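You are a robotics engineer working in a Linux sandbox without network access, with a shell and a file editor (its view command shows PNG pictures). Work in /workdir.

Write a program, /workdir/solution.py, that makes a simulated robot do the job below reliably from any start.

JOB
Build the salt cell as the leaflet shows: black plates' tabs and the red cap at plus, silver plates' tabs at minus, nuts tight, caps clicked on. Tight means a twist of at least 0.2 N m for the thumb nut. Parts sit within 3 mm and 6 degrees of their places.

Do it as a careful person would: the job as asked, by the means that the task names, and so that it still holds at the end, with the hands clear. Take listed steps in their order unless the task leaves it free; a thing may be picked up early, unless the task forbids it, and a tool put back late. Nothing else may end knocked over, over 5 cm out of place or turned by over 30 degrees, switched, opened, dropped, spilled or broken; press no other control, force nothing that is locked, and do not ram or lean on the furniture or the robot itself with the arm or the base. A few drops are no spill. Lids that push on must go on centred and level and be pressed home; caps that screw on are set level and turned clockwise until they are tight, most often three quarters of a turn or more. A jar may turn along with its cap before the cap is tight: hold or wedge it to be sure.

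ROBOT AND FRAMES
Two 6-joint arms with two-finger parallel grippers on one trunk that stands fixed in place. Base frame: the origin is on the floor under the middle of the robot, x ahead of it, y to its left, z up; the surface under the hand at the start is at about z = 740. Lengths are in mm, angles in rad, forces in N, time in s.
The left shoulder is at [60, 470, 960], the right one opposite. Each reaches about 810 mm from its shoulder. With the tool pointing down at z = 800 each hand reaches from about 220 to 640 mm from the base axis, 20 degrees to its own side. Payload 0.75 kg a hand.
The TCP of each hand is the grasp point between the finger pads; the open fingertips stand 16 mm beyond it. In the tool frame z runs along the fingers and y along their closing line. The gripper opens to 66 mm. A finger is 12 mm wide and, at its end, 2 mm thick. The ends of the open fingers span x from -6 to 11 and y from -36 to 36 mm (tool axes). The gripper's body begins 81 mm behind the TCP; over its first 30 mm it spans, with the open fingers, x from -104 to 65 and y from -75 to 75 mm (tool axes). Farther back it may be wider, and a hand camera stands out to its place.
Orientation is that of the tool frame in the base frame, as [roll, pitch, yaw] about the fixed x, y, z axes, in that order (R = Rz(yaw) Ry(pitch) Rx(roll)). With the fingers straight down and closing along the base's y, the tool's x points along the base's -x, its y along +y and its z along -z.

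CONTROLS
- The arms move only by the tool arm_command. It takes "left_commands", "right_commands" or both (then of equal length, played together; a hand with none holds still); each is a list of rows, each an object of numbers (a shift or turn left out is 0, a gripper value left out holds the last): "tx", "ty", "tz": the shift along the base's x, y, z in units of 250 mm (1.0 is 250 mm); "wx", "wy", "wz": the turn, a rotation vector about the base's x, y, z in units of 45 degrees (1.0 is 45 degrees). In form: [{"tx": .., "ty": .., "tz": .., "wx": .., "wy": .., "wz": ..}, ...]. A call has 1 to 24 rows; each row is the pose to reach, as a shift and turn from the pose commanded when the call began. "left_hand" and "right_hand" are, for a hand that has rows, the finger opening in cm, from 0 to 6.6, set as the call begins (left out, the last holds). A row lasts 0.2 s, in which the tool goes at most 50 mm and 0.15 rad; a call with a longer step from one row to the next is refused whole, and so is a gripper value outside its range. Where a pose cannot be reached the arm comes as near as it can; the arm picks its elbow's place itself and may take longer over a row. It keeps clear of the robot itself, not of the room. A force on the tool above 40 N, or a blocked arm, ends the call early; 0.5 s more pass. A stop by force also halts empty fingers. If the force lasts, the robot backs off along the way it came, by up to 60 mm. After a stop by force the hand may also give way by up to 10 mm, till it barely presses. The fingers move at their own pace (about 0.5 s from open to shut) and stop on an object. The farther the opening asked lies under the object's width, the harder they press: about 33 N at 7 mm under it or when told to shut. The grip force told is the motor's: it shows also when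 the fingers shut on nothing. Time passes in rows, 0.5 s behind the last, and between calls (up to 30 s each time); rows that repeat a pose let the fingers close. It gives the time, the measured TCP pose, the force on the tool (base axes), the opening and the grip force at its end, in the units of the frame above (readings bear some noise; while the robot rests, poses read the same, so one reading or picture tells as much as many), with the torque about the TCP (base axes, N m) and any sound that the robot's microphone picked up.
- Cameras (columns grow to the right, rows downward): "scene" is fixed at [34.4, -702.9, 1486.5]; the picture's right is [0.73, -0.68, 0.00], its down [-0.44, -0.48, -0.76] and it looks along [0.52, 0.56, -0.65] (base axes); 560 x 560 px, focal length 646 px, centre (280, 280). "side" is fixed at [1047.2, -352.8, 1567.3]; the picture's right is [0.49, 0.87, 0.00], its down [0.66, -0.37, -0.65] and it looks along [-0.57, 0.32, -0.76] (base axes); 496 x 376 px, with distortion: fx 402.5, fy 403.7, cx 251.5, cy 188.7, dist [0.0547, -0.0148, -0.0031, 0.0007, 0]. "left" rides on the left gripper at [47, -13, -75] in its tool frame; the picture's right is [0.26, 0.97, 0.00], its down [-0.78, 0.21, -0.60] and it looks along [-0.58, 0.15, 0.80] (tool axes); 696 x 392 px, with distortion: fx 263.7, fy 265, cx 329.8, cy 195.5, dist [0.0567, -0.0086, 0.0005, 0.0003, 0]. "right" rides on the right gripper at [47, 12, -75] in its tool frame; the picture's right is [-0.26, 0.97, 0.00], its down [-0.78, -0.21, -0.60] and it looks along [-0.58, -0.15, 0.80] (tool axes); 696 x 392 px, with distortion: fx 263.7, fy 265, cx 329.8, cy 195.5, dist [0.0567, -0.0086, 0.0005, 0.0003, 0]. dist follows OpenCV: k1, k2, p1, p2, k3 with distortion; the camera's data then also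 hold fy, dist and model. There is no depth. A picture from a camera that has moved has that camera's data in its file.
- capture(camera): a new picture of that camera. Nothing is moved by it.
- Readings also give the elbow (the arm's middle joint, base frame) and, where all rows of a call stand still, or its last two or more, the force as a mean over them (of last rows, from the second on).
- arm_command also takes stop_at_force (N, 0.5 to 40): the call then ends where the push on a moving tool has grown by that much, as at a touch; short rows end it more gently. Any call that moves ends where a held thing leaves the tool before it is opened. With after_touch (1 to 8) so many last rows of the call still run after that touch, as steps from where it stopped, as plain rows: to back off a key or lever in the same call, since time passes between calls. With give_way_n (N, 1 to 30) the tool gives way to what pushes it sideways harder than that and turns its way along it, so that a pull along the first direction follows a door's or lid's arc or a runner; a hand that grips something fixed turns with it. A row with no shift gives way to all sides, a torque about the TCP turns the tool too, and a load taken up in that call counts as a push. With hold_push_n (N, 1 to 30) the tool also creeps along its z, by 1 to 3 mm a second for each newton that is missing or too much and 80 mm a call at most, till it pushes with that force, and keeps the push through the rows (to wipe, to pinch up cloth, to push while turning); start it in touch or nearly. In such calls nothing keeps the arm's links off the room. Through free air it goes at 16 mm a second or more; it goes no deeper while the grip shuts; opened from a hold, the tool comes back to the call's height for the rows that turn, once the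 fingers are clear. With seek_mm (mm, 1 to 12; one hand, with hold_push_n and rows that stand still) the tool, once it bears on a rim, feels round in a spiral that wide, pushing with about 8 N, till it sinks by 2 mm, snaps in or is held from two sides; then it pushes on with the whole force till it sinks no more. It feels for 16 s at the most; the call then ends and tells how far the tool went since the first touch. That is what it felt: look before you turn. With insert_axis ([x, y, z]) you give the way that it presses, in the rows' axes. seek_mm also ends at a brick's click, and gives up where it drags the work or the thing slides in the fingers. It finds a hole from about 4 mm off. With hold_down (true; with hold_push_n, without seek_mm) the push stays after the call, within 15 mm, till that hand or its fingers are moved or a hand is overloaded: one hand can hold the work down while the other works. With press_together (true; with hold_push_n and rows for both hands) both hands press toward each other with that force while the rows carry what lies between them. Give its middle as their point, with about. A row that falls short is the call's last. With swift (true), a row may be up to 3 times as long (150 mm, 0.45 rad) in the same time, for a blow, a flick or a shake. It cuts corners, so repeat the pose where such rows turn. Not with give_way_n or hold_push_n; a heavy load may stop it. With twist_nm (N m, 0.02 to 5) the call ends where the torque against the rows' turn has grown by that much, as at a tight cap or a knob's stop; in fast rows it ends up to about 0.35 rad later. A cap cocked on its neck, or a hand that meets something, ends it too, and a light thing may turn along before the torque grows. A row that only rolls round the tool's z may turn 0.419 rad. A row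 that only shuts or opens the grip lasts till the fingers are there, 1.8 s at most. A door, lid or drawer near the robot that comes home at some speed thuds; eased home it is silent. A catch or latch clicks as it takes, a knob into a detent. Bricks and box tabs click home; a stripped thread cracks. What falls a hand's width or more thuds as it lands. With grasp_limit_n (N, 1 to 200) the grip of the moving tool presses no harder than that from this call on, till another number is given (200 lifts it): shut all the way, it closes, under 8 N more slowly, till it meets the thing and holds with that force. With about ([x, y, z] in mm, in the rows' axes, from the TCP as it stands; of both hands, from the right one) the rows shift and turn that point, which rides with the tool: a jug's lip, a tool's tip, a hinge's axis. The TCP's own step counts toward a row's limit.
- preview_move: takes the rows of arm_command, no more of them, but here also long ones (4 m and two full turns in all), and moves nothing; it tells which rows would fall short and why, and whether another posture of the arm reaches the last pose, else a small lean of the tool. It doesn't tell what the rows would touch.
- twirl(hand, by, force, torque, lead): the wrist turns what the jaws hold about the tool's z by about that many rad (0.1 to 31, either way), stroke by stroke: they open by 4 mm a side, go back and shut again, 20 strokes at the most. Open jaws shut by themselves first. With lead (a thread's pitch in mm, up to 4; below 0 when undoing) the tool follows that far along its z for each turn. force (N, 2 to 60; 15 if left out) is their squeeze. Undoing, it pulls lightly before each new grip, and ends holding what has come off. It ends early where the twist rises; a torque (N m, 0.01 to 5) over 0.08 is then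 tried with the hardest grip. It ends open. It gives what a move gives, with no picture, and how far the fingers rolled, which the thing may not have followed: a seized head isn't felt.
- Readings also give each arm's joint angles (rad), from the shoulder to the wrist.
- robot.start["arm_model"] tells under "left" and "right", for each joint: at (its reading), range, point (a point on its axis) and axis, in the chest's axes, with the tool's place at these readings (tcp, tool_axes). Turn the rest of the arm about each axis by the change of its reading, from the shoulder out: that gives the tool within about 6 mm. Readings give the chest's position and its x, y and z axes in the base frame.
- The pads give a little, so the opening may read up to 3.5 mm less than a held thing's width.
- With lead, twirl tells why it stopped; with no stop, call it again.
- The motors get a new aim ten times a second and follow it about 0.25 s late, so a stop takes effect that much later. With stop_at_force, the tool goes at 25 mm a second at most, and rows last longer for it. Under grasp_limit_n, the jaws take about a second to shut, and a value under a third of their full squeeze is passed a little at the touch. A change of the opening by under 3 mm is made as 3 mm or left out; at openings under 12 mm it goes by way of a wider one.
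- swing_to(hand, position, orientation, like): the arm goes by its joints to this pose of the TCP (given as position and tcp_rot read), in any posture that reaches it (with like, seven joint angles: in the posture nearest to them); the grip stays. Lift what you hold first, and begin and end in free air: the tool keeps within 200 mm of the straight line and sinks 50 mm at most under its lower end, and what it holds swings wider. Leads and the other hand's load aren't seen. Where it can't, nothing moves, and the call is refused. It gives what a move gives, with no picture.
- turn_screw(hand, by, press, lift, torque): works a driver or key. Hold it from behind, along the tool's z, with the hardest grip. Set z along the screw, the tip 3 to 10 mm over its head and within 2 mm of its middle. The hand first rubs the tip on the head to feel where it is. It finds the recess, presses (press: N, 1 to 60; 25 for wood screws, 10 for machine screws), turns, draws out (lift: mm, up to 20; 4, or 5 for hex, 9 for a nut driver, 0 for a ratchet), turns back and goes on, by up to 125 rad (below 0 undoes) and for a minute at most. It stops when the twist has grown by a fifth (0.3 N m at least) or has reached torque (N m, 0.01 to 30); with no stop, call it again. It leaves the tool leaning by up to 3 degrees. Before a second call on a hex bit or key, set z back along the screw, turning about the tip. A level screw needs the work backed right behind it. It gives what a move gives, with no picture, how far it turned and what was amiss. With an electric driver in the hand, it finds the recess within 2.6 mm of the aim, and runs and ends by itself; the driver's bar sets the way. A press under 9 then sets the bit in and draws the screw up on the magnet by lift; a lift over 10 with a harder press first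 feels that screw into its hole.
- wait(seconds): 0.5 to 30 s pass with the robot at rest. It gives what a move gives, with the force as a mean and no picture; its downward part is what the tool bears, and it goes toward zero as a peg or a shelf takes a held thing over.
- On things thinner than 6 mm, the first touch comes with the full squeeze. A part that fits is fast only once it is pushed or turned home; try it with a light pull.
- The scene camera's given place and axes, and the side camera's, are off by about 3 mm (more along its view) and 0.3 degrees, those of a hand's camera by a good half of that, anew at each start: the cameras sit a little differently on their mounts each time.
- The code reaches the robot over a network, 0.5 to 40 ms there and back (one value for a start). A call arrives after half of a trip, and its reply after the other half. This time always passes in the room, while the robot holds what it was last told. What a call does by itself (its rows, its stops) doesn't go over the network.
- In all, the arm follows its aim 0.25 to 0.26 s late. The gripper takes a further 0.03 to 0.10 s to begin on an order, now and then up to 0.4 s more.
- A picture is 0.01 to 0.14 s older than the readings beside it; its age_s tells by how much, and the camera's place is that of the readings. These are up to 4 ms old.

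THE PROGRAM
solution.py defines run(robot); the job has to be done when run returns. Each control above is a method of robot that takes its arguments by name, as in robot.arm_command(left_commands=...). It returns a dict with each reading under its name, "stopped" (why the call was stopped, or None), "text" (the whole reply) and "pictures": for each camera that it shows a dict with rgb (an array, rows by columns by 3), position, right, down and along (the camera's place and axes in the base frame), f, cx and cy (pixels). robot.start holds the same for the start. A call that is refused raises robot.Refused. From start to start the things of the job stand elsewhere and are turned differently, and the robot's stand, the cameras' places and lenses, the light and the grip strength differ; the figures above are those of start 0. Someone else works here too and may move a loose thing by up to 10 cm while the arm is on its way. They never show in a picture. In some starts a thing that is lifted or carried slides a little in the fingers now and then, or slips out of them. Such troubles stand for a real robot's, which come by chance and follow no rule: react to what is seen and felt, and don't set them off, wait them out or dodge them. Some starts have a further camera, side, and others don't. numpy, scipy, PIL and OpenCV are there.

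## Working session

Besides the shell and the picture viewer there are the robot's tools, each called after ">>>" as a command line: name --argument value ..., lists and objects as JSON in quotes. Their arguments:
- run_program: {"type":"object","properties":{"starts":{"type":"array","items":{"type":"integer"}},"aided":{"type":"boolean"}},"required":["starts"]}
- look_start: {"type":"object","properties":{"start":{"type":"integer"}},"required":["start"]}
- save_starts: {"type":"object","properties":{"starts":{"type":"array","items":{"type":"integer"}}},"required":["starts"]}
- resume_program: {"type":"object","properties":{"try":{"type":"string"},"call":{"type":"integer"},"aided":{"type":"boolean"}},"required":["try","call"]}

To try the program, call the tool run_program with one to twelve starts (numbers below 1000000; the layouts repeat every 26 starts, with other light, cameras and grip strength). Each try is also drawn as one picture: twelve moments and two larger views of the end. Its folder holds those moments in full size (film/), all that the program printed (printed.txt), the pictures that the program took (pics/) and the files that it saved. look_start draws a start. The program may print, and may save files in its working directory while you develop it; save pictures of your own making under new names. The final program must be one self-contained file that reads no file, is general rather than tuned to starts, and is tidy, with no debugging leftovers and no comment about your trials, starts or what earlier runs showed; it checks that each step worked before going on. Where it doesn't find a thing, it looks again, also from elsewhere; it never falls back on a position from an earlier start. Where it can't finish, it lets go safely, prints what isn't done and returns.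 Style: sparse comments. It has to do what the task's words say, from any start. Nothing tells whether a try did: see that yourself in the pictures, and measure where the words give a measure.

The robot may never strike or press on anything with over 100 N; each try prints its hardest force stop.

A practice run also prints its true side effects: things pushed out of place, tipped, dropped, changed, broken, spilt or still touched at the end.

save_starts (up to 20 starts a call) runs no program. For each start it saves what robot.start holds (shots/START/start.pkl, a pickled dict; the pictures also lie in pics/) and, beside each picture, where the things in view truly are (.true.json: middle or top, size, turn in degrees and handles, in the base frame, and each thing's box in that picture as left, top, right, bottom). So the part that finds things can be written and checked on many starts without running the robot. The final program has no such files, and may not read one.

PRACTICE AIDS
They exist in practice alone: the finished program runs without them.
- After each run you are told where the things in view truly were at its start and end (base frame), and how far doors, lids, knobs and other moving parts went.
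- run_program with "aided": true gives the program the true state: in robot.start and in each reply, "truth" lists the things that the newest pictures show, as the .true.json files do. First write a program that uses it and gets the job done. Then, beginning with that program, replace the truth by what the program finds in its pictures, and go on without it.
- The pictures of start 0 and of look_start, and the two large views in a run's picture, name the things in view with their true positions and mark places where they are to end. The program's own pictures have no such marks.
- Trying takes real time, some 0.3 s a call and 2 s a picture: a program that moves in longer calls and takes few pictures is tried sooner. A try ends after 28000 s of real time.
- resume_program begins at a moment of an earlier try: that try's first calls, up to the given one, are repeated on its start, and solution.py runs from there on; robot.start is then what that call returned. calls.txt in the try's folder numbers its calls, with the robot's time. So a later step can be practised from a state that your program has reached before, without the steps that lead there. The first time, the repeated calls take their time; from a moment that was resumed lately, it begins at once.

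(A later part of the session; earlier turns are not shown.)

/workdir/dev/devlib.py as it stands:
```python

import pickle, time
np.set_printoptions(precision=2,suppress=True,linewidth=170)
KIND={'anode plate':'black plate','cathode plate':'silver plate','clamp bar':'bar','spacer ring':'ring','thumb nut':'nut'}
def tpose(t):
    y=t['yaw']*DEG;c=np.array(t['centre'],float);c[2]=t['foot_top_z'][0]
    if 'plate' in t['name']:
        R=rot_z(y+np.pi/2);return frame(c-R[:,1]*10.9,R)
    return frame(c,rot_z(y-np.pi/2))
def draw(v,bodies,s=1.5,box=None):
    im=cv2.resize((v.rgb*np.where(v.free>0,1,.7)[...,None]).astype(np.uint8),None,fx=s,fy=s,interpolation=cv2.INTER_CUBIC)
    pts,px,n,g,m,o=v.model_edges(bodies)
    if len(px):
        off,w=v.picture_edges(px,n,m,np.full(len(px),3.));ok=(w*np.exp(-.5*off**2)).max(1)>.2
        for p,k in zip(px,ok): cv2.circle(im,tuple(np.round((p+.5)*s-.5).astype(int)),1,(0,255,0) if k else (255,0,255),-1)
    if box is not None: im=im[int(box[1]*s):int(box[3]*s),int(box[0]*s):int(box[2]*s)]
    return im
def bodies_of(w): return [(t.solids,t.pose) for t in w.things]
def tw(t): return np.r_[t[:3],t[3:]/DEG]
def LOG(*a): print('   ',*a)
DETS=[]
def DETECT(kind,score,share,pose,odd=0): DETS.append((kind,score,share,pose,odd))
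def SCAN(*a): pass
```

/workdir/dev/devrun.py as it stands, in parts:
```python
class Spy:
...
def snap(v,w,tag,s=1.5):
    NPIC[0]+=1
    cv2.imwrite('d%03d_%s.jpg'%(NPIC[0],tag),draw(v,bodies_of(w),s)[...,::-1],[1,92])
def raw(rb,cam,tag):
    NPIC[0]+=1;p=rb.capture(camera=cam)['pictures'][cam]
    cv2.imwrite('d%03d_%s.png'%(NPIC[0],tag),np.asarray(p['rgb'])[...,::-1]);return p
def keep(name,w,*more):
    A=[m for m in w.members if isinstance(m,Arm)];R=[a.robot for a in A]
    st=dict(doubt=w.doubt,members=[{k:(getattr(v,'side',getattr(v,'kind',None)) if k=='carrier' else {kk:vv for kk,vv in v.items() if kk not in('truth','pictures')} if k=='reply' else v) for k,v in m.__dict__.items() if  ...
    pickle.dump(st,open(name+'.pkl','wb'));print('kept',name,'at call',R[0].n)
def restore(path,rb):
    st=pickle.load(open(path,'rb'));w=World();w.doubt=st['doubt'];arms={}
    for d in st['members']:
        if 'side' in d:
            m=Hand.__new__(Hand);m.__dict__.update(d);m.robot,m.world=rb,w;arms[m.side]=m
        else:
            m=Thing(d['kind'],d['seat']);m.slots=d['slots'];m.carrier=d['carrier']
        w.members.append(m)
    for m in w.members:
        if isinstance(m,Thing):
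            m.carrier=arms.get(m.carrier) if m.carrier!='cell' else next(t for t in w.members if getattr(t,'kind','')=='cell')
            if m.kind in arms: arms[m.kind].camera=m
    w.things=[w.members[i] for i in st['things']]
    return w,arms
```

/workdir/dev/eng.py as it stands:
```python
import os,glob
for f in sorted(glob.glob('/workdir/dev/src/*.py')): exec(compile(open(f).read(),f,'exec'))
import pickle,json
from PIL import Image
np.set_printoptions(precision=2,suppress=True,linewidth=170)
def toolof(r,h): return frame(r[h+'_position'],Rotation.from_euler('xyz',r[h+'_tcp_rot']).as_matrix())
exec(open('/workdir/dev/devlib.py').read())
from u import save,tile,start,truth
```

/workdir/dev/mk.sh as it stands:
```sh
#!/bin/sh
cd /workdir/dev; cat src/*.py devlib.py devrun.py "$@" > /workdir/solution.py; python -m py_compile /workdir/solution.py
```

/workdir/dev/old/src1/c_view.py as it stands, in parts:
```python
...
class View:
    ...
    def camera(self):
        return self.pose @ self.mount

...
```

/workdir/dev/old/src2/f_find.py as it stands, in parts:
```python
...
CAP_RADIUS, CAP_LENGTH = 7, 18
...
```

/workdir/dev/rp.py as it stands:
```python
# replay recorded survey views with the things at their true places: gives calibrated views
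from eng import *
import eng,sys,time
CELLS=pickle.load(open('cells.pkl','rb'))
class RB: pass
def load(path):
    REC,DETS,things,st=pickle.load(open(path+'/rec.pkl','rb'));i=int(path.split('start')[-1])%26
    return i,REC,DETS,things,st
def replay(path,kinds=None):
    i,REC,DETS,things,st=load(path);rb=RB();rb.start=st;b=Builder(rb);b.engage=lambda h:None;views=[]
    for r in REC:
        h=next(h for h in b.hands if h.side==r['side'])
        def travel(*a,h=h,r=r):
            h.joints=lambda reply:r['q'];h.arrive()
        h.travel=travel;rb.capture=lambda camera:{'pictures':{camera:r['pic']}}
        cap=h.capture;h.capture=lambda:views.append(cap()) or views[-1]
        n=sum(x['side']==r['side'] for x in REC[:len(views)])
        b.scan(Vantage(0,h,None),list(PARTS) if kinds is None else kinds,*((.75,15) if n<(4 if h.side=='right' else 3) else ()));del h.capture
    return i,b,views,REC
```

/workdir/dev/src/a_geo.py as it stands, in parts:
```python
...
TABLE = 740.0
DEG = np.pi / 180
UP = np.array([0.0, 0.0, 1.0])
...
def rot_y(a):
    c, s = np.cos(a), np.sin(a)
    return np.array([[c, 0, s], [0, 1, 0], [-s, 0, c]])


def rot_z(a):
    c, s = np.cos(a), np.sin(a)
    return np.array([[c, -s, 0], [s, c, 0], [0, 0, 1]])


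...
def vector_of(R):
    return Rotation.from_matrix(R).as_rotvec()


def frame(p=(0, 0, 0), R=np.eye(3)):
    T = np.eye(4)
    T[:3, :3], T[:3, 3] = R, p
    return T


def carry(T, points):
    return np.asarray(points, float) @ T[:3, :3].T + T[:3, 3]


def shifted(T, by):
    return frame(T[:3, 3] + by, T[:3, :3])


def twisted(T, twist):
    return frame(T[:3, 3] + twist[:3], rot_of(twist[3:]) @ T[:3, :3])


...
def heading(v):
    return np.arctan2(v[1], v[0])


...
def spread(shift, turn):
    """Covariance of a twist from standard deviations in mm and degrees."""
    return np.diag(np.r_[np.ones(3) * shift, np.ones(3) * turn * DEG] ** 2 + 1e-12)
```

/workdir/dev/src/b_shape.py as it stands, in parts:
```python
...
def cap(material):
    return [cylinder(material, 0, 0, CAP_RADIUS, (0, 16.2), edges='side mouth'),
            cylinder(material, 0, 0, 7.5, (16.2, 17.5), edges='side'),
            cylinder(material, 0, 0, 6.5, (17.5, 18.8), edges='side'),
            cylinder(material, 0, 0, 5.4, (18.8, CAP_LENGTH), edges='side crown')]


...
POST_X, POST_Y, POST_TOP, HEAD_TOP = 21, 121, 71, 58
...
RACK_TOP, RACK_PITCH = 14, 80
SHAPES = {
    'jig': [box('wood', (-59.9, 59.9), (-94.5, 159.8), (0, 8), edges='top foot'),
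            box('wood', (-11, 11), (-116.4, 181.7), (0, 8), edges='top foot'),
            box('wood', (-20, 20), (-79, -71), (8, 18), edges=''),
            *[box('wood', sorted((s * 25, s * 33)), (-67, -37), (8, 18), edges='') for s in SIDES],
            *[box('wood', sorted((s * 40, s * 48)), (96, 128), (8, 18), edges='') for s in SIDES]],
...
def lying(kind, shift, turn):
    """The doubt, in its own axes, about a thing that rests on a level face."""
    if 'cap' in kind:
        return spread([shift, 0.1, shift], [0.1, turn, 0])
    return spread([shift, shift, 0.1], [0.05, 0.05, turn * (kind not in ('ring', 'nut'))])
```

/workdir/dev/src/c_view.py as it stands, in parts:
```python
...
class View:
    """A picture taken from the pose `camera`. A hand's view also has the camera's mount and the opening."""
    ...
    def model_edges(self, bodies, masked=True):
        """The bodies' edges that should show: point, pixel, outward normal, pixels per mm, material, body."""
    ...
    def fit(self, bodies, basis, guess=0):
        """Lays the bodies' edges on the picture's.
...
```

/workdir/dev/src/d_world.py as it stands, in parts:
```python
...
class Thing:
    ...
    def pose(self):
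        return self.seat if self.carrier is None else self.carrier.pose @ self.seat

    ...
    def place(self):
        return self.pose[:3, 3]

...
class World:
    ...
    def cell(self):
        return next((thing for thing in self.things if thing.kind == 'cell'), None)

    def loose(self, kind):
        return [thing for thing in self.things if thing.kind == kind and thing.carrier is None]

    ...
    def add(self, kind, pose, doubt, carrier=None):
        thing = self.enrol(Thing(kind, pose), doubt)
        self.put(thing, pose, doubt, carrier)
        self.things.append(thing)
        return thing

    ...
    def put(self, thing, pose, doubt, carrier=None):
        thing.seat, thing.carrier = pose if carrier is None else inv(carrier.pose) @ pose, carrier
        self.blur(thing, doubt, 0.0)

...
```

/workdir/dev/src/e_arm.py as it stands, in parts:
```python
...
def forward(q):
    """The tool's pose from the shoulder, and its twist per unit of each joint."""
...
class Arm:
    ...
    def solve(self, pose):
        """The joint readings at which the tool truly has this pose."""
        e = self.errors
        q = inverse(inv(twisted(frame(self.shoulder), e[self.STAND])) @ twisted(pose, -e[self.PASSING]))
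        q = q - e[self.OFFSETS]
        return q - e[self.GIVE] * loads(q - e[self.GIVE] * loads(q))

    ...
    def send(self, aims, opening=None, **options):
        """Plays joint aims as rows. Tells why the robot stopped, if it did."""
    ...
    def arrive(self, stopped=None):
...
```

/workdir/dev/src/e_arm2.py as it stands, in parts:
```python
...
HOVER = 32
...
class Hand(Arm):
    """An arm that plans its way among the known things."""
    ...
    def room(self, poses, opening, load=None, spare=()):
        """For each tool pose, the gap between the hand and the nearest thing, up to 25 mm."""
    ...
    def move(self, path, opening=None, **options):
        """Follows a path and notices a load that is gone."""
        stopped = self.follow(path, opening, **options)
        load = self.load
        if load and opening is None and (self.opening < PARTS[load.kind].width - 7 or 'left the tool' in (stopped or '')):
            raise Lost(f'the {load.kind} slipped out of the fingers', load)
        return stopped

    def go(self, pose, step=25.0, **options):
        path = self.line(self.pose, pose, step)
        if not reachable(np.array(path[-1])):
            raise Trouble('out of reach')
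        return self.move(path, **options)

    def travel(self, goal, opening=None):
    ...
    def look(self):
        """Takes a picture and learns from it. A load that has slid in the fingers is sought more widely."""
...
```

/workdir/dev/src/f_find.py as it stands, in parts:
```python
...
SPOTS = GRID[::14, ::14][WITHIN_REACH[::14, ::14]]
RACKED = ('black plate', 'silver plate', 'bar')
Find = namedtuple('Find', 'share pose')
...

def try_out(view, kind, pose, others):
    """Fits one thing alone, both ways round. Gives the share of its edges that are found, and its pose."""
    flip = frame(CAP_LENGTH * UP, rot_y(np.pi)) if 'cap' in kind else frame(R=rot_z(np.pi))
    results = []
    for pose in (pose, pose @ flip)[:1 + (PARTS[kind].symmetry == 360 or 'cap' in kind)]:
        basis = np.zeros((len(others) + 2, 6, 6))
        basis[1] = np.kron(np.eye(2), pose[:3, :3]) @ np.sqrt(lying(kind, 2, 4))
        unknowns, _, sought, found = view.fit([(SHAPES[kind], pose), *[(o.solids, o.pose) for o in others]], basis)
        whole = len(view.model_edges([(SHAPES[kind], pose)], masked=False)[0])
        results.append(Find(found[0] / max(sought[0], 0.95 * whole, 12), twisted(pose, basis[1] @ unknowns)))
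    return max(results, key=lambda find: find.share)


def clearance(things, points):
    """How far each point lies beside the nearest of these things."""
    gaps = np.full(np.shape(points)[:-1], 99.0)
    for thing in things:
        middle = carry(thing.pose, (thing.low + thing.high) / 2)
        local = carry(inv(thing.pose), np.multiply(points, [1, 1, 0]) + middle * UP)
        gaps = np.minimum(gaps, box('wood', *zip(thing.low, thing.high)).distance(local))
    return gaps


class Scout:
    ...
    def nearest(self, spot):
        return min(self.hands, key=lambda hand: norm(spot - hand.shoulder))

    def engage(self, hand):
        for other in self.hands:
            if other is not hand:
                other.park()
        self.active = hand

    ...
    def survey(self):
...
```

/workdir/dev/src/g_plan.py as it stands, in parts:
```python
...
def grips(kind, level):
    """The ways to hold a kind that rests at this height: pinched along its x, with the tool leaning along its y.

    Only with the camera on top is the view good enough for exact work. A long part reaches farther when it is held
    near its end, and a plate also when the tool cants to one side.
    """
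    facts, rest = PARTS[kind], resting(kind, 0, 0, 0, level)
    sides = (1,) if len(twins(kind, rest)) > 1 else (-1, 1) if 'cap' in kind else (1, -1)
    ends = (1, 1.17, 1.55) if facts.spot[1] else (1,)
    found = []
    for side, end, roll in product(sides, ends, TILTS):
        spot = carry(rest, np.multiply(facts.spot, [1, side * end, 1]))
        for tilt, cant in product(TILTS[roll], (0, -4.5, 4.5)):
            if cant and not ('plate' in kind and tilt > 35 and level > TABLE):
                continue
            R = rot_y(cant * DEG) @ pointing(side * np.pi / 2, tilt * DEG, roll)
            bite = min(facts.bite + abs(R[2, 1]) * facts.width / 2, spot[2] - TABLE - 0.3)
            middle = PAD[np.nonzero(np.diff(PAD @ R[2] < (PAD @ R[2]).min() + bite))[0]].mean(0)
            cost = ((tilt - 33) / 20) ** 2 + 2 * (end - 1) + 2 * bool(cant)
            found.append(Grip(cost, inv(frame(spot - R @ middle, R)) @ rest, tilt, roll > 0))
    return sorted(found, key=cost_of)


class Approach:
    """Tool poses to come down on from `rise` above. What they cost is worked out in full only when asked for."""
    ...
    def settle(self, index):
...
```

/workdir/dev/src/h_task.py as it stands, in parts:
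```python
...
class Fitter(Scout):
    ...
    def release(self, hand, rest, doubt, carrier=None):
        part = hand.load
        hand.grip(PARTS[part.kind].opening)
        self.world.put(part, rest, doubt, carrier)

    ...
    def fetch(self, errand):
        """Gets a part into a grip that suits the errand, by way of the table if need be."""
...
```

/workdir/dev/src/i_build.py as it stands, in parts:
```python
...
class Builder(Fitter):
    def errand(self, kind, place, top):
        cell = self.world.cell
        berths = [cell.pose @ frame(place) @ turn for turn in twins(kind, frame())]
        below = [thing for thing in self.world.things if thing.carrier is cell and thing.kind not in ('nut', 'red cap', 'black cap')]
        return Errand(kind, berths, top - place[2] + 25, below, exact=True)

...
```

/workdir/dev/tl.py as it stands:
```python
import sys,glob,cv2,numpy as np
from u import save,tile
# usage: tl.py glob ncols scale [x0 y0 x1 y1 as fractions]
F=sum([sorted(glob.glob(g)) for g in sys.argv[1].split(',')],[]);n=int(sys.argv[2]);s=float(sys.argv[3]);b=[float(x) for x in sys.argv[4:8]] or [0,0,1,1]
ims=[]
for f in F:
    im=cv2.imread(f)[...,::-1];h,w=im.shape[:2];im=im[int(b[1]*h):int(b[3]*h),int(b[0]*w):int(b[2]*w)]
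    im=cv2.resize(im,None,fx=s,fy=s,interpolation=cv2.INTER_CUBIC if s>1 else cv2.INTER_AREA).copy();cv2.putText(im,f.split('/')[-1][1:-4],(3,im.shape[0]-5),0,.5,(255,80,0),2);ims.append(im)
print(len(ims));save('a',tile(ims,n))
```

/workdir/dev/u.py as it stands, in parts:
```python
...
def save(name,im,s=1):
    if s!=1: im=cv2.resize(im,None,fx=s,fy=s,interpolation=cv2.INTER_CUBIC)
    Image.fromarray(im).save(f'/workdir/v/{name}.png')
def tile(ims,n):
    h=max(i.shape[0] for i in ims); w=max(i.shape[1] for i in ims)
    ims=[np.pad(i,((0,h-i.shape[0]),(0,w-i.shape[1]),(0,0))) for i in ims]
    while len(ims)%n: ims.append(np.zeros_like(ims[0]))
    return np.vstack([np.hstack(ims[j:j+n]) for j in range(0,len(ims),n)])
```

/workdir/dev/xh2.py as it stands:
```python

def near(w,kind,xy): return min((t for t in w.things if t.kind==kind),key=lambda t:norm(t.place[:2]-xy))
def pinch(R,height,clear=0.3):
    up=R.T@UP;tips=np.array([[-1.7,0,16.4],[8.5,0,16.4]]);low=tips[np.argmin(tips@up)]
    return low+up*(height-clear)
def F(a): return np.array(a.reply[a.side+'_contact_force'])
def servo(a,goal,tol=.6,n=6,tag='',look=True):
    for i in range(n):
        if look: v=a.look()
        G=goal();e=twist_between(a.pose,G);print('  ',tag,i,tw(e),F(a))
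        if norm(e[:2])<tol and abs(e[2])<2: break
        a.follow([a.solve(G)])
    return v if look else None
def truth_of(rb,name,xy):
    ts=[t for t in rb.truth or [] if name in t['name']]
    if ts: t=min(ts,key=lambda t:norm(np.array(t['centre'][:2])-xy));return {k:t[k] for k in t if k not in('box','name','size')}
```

```bash
cd /workdir/dev; python - <<'EOF'
p='src/f_find.py';s=open(p).read()
s+='''        self.add_racks()

    def add_racks(self):
        """A rack lies under each row of three."""
        racked = [thing for thing in self.world.things if thing.kind in RACKED and thing.place[2] > TABLE + 5]
        while racked:
            row = [thing for thing in racked if norm(thing.place - racked[0].place) < 2.3 * RACK_PITCH]
            middle = np.mean([thing.place for thing in row], 0)
            self.world.add('rack', frame((*middle[:2], TABLE), row[0].pose[:3, :3]), lying('rack', 1, 1))
            racked = [thing for thing in racked if thing not in row]

    def study(self, cap):
        """Looks closely at a cap, from two sides, to tell its mouth from its crown."""
        hand, votes = self.nearest(cap.place), 0.0
        vantages = sorted((hand.vantage(cap.place, roll, 170) for roll in np.arange(-2.8, 3, 0.7)), key=cost_of)
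        self.engage(hand)
        for vantage in vantages[:2]:
            hand.travel(vantage.pose, 66)
            view = hand.look()
            others = [thing for thing in self.world.things if thing is not cap and clearance([thing], cap.place) < 60]
            ways = [try_way(view, cap.kind, pose, others) for pose in (cap.pose, cap.pose @ flip(cap.kind))]
            LOG('study', cap.kind, [round(way.share, 2) for way in ways], round(cap.match, 2))
            SNAP(view, self.world, 'study')
            votes += ways[0].share - ways[1].share
        if votes < 0:
            self.world.put(cap, ways[1].pose, lying(cap.kind, 1.5, 3))
'''
old=s[s.index("def try_out("):s.index("def clearance(")]
new='''def flip(kind):
    return frame(CAP_LENGTH * UP, rot_y(np.pi)) if 'cap' in kind else frame(R=rot_z(np.pi))


def try_way(view, kind, pose, others):
    """Fits one thing alone. Gives the share of its edges that are found, and its pose."""
    basis = np.zeros((len(others) + 2, 6, 6))
    basis[1] = np.kron(np.eye(2), pose[:3, :3]) @ np.sqrt(lying(kind, 2, 4))
    unknowns, _, sought, found = view.fit([(SHAPES[kind], pose), *[(other.solids, other.pose) for other in others]], basis)
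    whole = len(view.model_edges([(SHAPES[kind], pose)], masked=False)[0])
    return Find(found[0] / max(sought[0], 0.95 * whole, 12), twisted(pose, basis[1] @ unknowns))


def try_out(view, kind, pose, others):
    ways = [pose, pose @ flip(kind)][:1 if kind in ('ring', 'nut', 'bar') else 2]
    return max((try_way(view, kind, way, others) for way in ways), key=lambda find: find.share)


'''
s=s.replace(old,new);open(p,'w').write(s)
p='src/g_plan.py';s=open(p).read()
s=s.replace("tilt, roll > 0))","tilt, (roll > 0) != ('cap' in kind)))")
open(p,'w').write(s)
p='devrun.py';s=open(p).read()
s=s.replace("def raw(rb","SNAP=snap\ndef raw(rb")
s=s.replace("    w.things=[w.members[i] for i in st['things']]\n    return w,arms","""    w.things=[w.members[i] for i in st['things']]
    for a in arms.values():
        if a.side+'_joint angles' in rb.start: a.reply=rb.start;a.arrive()
        a.sample_view=View(dict(zip(('f','fy','cx','cy','dist'),a.lens),rgb=np.zeros((392,696,3))),a.camera.pose,a.camera.seat,66) if hasattr(a,'lens') else None
    return w,arms
def resume(path,rb):
    w,arms=restore(path,rb);b=Builder.__new__(Builder);b.robot,b.world,b.hands,b.site=rb,w,[arms['right'],arms['left']],[]
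    b.active=b.hands[0];b.interest=np.ones(len(SPOTS));b.patience=np.ones(len(SPOTS));return b""")
s=s.replace("    st=dict(doubt","    for a in A: v=a.sample_view;a.lens=(*v.focal,*v.centre,v.lens)\n    st=dict(doubt")
open(p,'w').write(s)
p='devlib.py';s=open(p).read()
s+="def SNAP(*a): pass\n";open(p,'w').write(s)
EOF
cat > x13.py <<'EOF'
def run(robot):
    rb=Spy(robot);b=Builder(rb);b.survey();w=b.world
    for k in('red cap','black cap'): b.study(w.loose(k)[0])
    keep('cal',w);print([(t.kind,t.place.round(),round(heading(t.pose[:3,2])/DEG)) for t in w.things if 'cap' in t.kind])
EOF
sh mk.sh x13.py
```

```text
(no output)
```

>>> run_program --starts '[8]' --aided true

```text
start 8: the program ran to its end; ended at 175 s after 68 calls; force stops 0; side effects: none; picture: runs/028_start8/film.png
truly, at the start (base frame, mm): anode plate middle [662.0, 304.0, 755.0], turned 169.0 degrees; spacer ring middle [446.0, 278.0, 744.0], turned -170.0 degrees; spacer ring middle [399.0, -203.0, 744.0], turned 156.0 degrees; cathode plate middle [577.0, -295.0, 755.0], turned -180.0 degrees; spacer ring middle [395.0, 217.0, 744.0], turned 75.0 degrees; spacer ring middle [357.0, -24.0, 744.0], turned -125.0 degrees; anode plate middle [647.0, 225.0, 755.0], turned 169.0 degrees; spacer ring middle [464.0, -75.0, 744.0], turned -164.0 degrees; spacer ring middle [402.0, -415.0, 744.0], turned 164.0 degrees; cathode plate middle [577.0, -375.0, 755.0], turned -180.0 degrees; spacer ring middle [462.0, 367.0, 744.0], turned -133.0 degrees; spacer ring middle [356.0, -356.0, 744.0], turned 78.0 degrees; anode plate middle [631.0, 147.0, 755.0], turned 169.0 degrees; clamp bar middle [566.0, -456.0, 758.0], turned 0.0 degrees; thumb nut middle [385.0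, 19.0, 747.0], turned -9.0 degrees; thumb nut middle [432.0, -268.0, 747.0], turned 124.0 degrees
truly, at the end (base frame, mm): anode plate middle [662.0, 304.0, 755.0], turned 169.0 degrees; spacer ring middle [446.0, 278.0, 744.0], turned -170.0 degrees; spacer ring middle [399.0, -203.0, 744.0], turned 156.0 degrees; cathode plate middle [577.0, -295.0, 755.0], turned -180.0 degrees; spacer ring middle [395.0, 217.0, 744.0], turned 75.0 degrees; spacer ring middle [357.0, -24.0, 744.0], turned -125.0 degrees; anode plate middle [647.0, 225.0, 755.0], turned 169.0 degrees; spacer ring middle [464.0, -75.0, 744.0], turned -164.0 degrees; spacer ring middle [402.0, -415.0, 744.0], turned 164.0 degrees; cathode plate middle [577.0, -375.0, 755.0], turned -180.0 degrees; spacer ring middle [462.0, 367.0, 744.0], turned -133.0 degrees; spacer ring middle [356.0, -356.0, 744.0], turned 78.0 degrees; anode plate middle [631.0, 147.0, 755.0], turned 169.0 degrees; clamp bar middle [566.0, -456.0, 758.0], turned 0.0 degrees; thumb nut middle [385.0, 19.0, 747.0], turned -9.0 degrees; thumb nut middle [432.0, -268.0, 747.0], turned 124.0 degrees
    study red cap [np.float64(1.0), np.float64(0.79)] 1.0
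    study red cap [np.float64(0.98), np.float64(0.88)] 0.98
    study black cap [np.float64(0.81), np.float64(0.74)] 0.81
    study black cap [np.float64(0.58), np.float64(0.63)] 0.56
kept cal at call 68
[('red cap', array([360., 119., 748.]), -112), ('black cap', array([ 428., -132.,  748.]), 127)]
```

```bash
cd /workdir/dev; python tl.py '/workdir/runs/028_start8/d00*' 2 0.67; python - <<'EOF'
exec(open('/workdir/dev/rp.py').read())
i,REC,DETS,things,st=load('/workdir/runs/026_start8');print([(k,p[:3,3].round()) for k,p in things if 'cap' in k])
EOF
```

```text
4
[('black cap', array([ 429., -131.,  748.])), ('red cap', array([361., 120., 748.]))]
```

View /workdir/v/a.png

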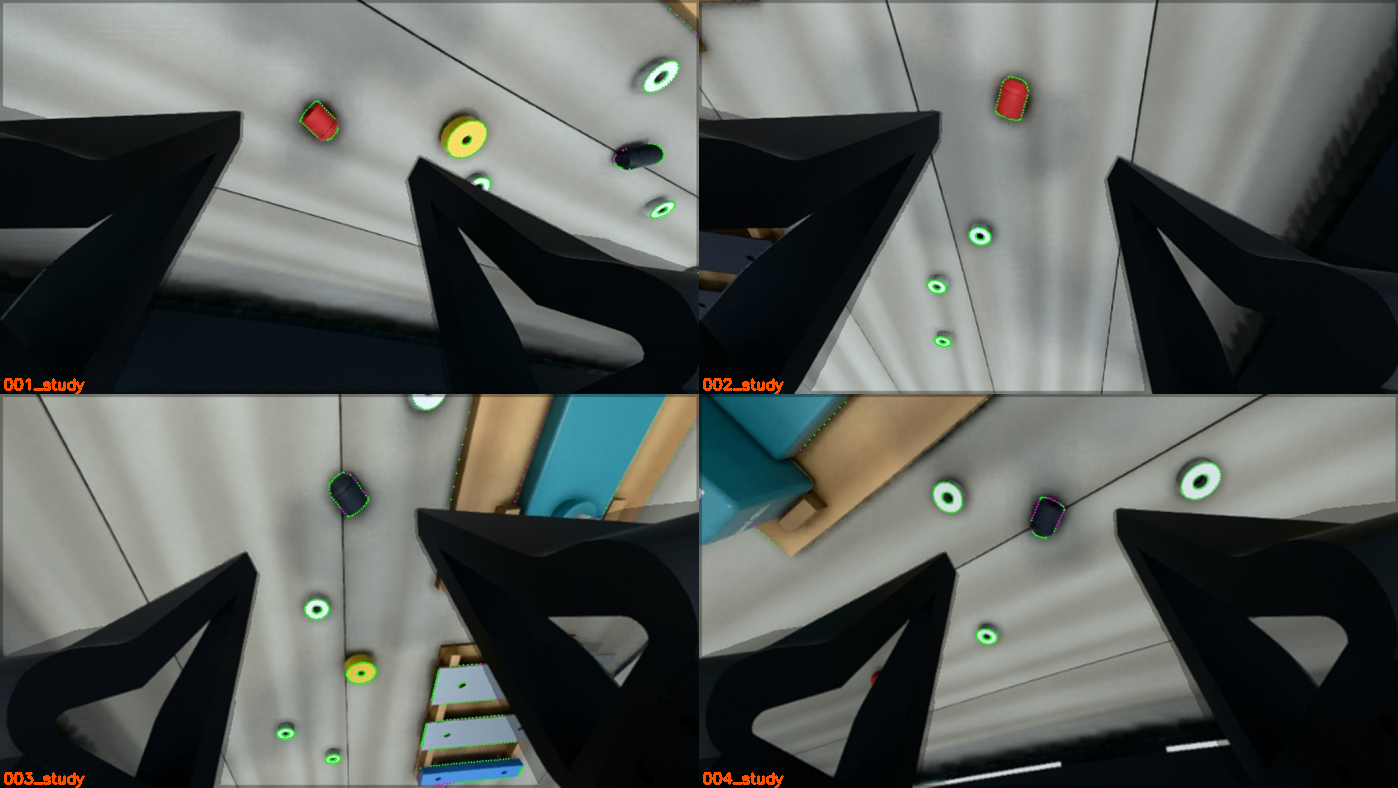

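```bash
cd /workdir/dev; python - <<'EOF'
import glob,cv2,numpy as np
from u import *
F=sorted(glob.glob('/workdir/runs/028_start8/pics/*t.png'))[-4:];D=sorted(glob.glob('/workdir/runs/028_start8/d00*'))
C=[(320,121),(313,99),(348,100),(348,123)];ims=[]
for f,(x,y) in zip(F,C):
    im=cv2.imread(f)[...,::-1];ims.append(cv2.resize(im[y-32:y+32,x-32:x+32],None,fx=5,fy=5,interpolation=cv2.INTER_CUBIC));print(im[y,x],im[y,x+20],im[y-30,x-60])
for f,(x,y) in zip(D,C):
    im=cv2.imread(f)[...,::-1];x=int(x*1.5);y=int(y*1.5);ims.append(cv2.resize(im[y-48:y+48,x-48:x+48],(320,320),interpolation=cv2.INTER_CUBIC))
save('a',tile(ims,4))
EOF
```

```text
[199  57  61] [108 109 108] [167 173 167]
[196  58  61] [95 93 89] [139 143 138]
[35 45 54] [89 94 90] [158 160 149]
[27 37 46] [ 95 101  96] [156 160 151]
```

View /workdir/v/a.png

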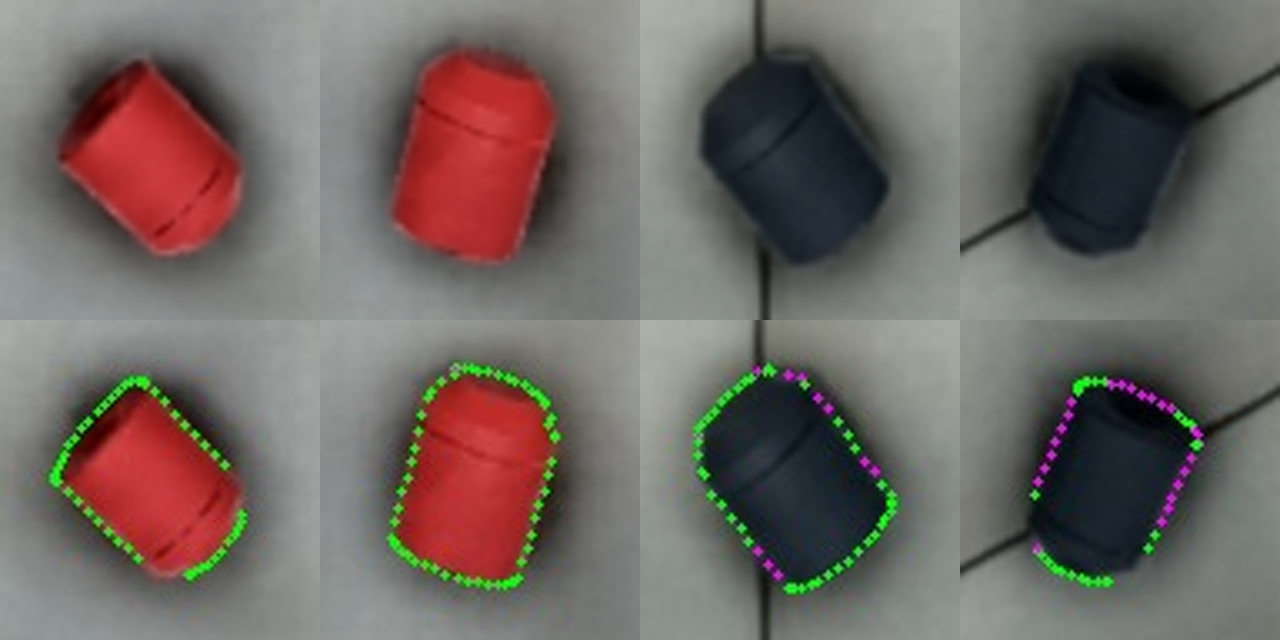

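```bash
cd /workdir/dev; cat > x14.py <<'EOF'
KP=np.array([43,265,227,10,37,10.4])*1e3
def run(robot):
    rb=Spy(robot);b=resume('/workdir/runs/028_start8/cal.pkl',rb);w=b.world;cell=w.cell
    lk=Hand.look
    def look(h): v=lk(h);snap(v,w,'l',1);return v
    Hand.look=look
    for kind,s in(('red cap',1),('black cap',-1)):
        place=(s*POST_X,POST_Y,HEAD_TOP)
        leg=b.fetch(b.errand(kind,place,POST_TOP));a,cap=leg.hand,leg.part
        print(a.side,a.opening,leg.cost,np.arccos(-leg.seat[2,2])/DEG)
        berth=inv(cell.pose)@leg.berth;aside=np.zeros(3)
        over=lambda h:cell.pose@shifted(berth,aside+(13+h)*UP)@inv(cap.seat)
        off=lambda:carry(inv(cell.pose),cap.place)-[place[0],place[1],71]
        a.travel(over(22));a.look();a.go(over(10));v=a.look();print(a.q)
        for i in range(8):
            a.move([a.solve(over(h)) for h in (11,7,4,1,-2,-5,-8)],touch=True);o=off();f=F(a);v=a.look()
            print(i,o,off(),f,round(cap.match,2),vector_of(cap.pose[:3,:3]@inv(leg.berth[:3,:3]))/DEG)
            if off()[2]<-3: break
            aside[:2]-=.4*np.clip(off()[:2],-3,3)
            a.go(over(8),step=10)
        keep(kind[:3],w)
        base=a.aim.copy();J=forward(a.q)[1]
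        for f in (4,8,12,16,20,25,30):
            st=a.send([base+J[:3].T@(-f*UP)/KP]*3);a.arrive(st)
            print(f,off(),vector_of(cap.pose[:3,:3]@inv(leg.berth[:3,:3]))/DEG,F(a),a.reply[a.side+'_ft_torque'],(a.q-a.aim)*1000,J.T@np.r_[F(a),np.array(a.reply[a.side+'_ft_torque'])*1000]/1000)
            if off()[2]<-11: break
        a.look();print(off(),a.reply['text'][-300:])
        a.send([base]*2);a.arrive();clear=shifted(a.pose,30*UP)
        b.release(a,cap.pose,spread(1,1),cell);a.go(clear);a.look();print(off(),cap.match)
EOF
sh mk.sh xh2.py x14.py
```

```text
(no output)
```

>>> resume_program --try "028_start8" --call 68 --aided true

```text
start 8: the program crashed; ended at 175 s after 0 calls; force stops 0; side effects: none; picture: runs/029_start8/film.png
truly, at the start (base frame, mm): anode plate middle [662.0, 304.0, 755.0], turned 169.0 degrees; spacer ring middle [446.0, 278.0, 744.0], turned -170.0 degrees; spacer ring middle [399.0, -203.0, 744.0], turned 156.0 degrees; cathode plate middle [577.0, -295.0, 755.0], turned -180.0 degrees; spacer ring middle [395.0, 217.0, 744.0], turned 75.0 degrees; spacer ring middle [357.0, -24.0, 744.0], turned -125.0 degrees; anode plate middle [647.0, 225.0, 755.0], turned 169.0 degrees; spacer ring middle [464.0, -75.0, 744.0], turned -164.0 degrees; spacer ring middle [402.0, -415.0, 744.0], turned 164.0 degrees; cathode plate middle [577.0, -375.0, 755.0], turned -180.0 degrees; spacer ring middle [462.0, 367.0, 744.0], turned -133.0 degrees; spacer ring middle [356.0, -356.0, 744.0], turned 78.0 degrees; anode plate middle [631.0, 147.0, 755.0], turned 169.0 degrees; clamp bar middle [566.0, -456.0, 758.0], turned 0.0 degrees; thumb nut middle [385.0, 19.0, 747.0], turned -9.0 degrees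; thumb nut middle [432.0, -268.0, 747.0], turned 124.0 degrees
truly, at the end (base frame, mm): anode plate middle [662.0, 304.0, 755.0], turned 169.0 degrees; spacer ring middle [446.0, 278.0, 744.0], turned -170.0 degrees; spacer ring middle [399.0, -203.0, 744.0], turned 156.0 degrees; cathode plate middle [577.0, -295.0, 755.0], turned -180.0 degrees; spacer ring middle [395.0, 217.0, 744.0], turned 75.0 degrees; spacer ring middle [357.0, -24.0, 744.0], turned -125.0 degrees; anode plate middle [647.0, 225.0, 755.0], turned 169.0 degrees; spacer ring middle [464.0, -75.0, 744.0], turned -164.0 degrees; spacer ring middle [402.0, -415.0, 744.0], turned 164.0 degrees; cathode plate middle [577.0, -375.0, 755.0], turned -180.0 degrees; spacer ring middle [462.0, 367.0, 744.0], turned -133.0 degrees; spacer ring middle [356.0, -356.0, 744.0], turned 78.0 degrees; anode plate middle [631.0, 147.0, 755.0], turned 169.0 degrees; clamp bar middle [566.0, -456.0, 758.0], turned 0.0 degrees; thumb nut middle [385.0, 19.0, 747.0], turned -9.0 degrees; thumb nut middle [432.0, -268.0, 747.0], turned 124.0 degrees
Traceback (most recent call last):
  File "solution.py", line 1639, in run
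    leg=b.fetch(b.errand(kind,place,POST_TOP));a,cap=leg.hand,leg.part
  File "solution.py", line 1472, in fetch
    raise Trouble(f'no way was found to take a {errand.kind}')
<run_path>.Trouble: no way was found to take a red cap
```

```bash
cd /workdir/dev; cat > off.py <<'EOF'
from eng import *
import eng,sys,time
exec(open('/workdir/dev/devrun.py').read())
class RB: start={}
def load(path): return resume(path,RB())
EOF
cat > s8.py <<'EOF'
exec(open('off.py').read())
b=load('/workdir/runs/028_start8/cal.pkl');w=b.world
for kind,s in(('red cap',1),('black cap',-1)):
    e=b.errand(kind,(s*POST_X,POST_Y,HEAD_TOP),POST_TOP);cap=w.loose(kind)[0]
    for h in b.hands:
        for g in grips(kind,740):
            if not g.exact: continue
            A=Approach(h,[x@inv(g.seat) for x in e.berths],34,e.rise,e.spare+[cap]);c0=A.costs.min()
            if c0<np.inf:
                [A.settle(i) for i in range(30)];i=A.costs.argmin();S=Approach(h,[cap.pose@inv(g.seat)],34,HOVER,[cap]);s0=S.costs[0];S.settle(0)
                print(kind,h.side,g.tilt,'end %.1f %.1f'%(c0,A.costs.min()),'start %.1f %.1f'%(s0,S.costs[0]),h.room(S.columns[0],34,spare=[cap]),h.solve(S.columns[0][0]))
EOF
python s8.py
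```

```text
(no output)
```

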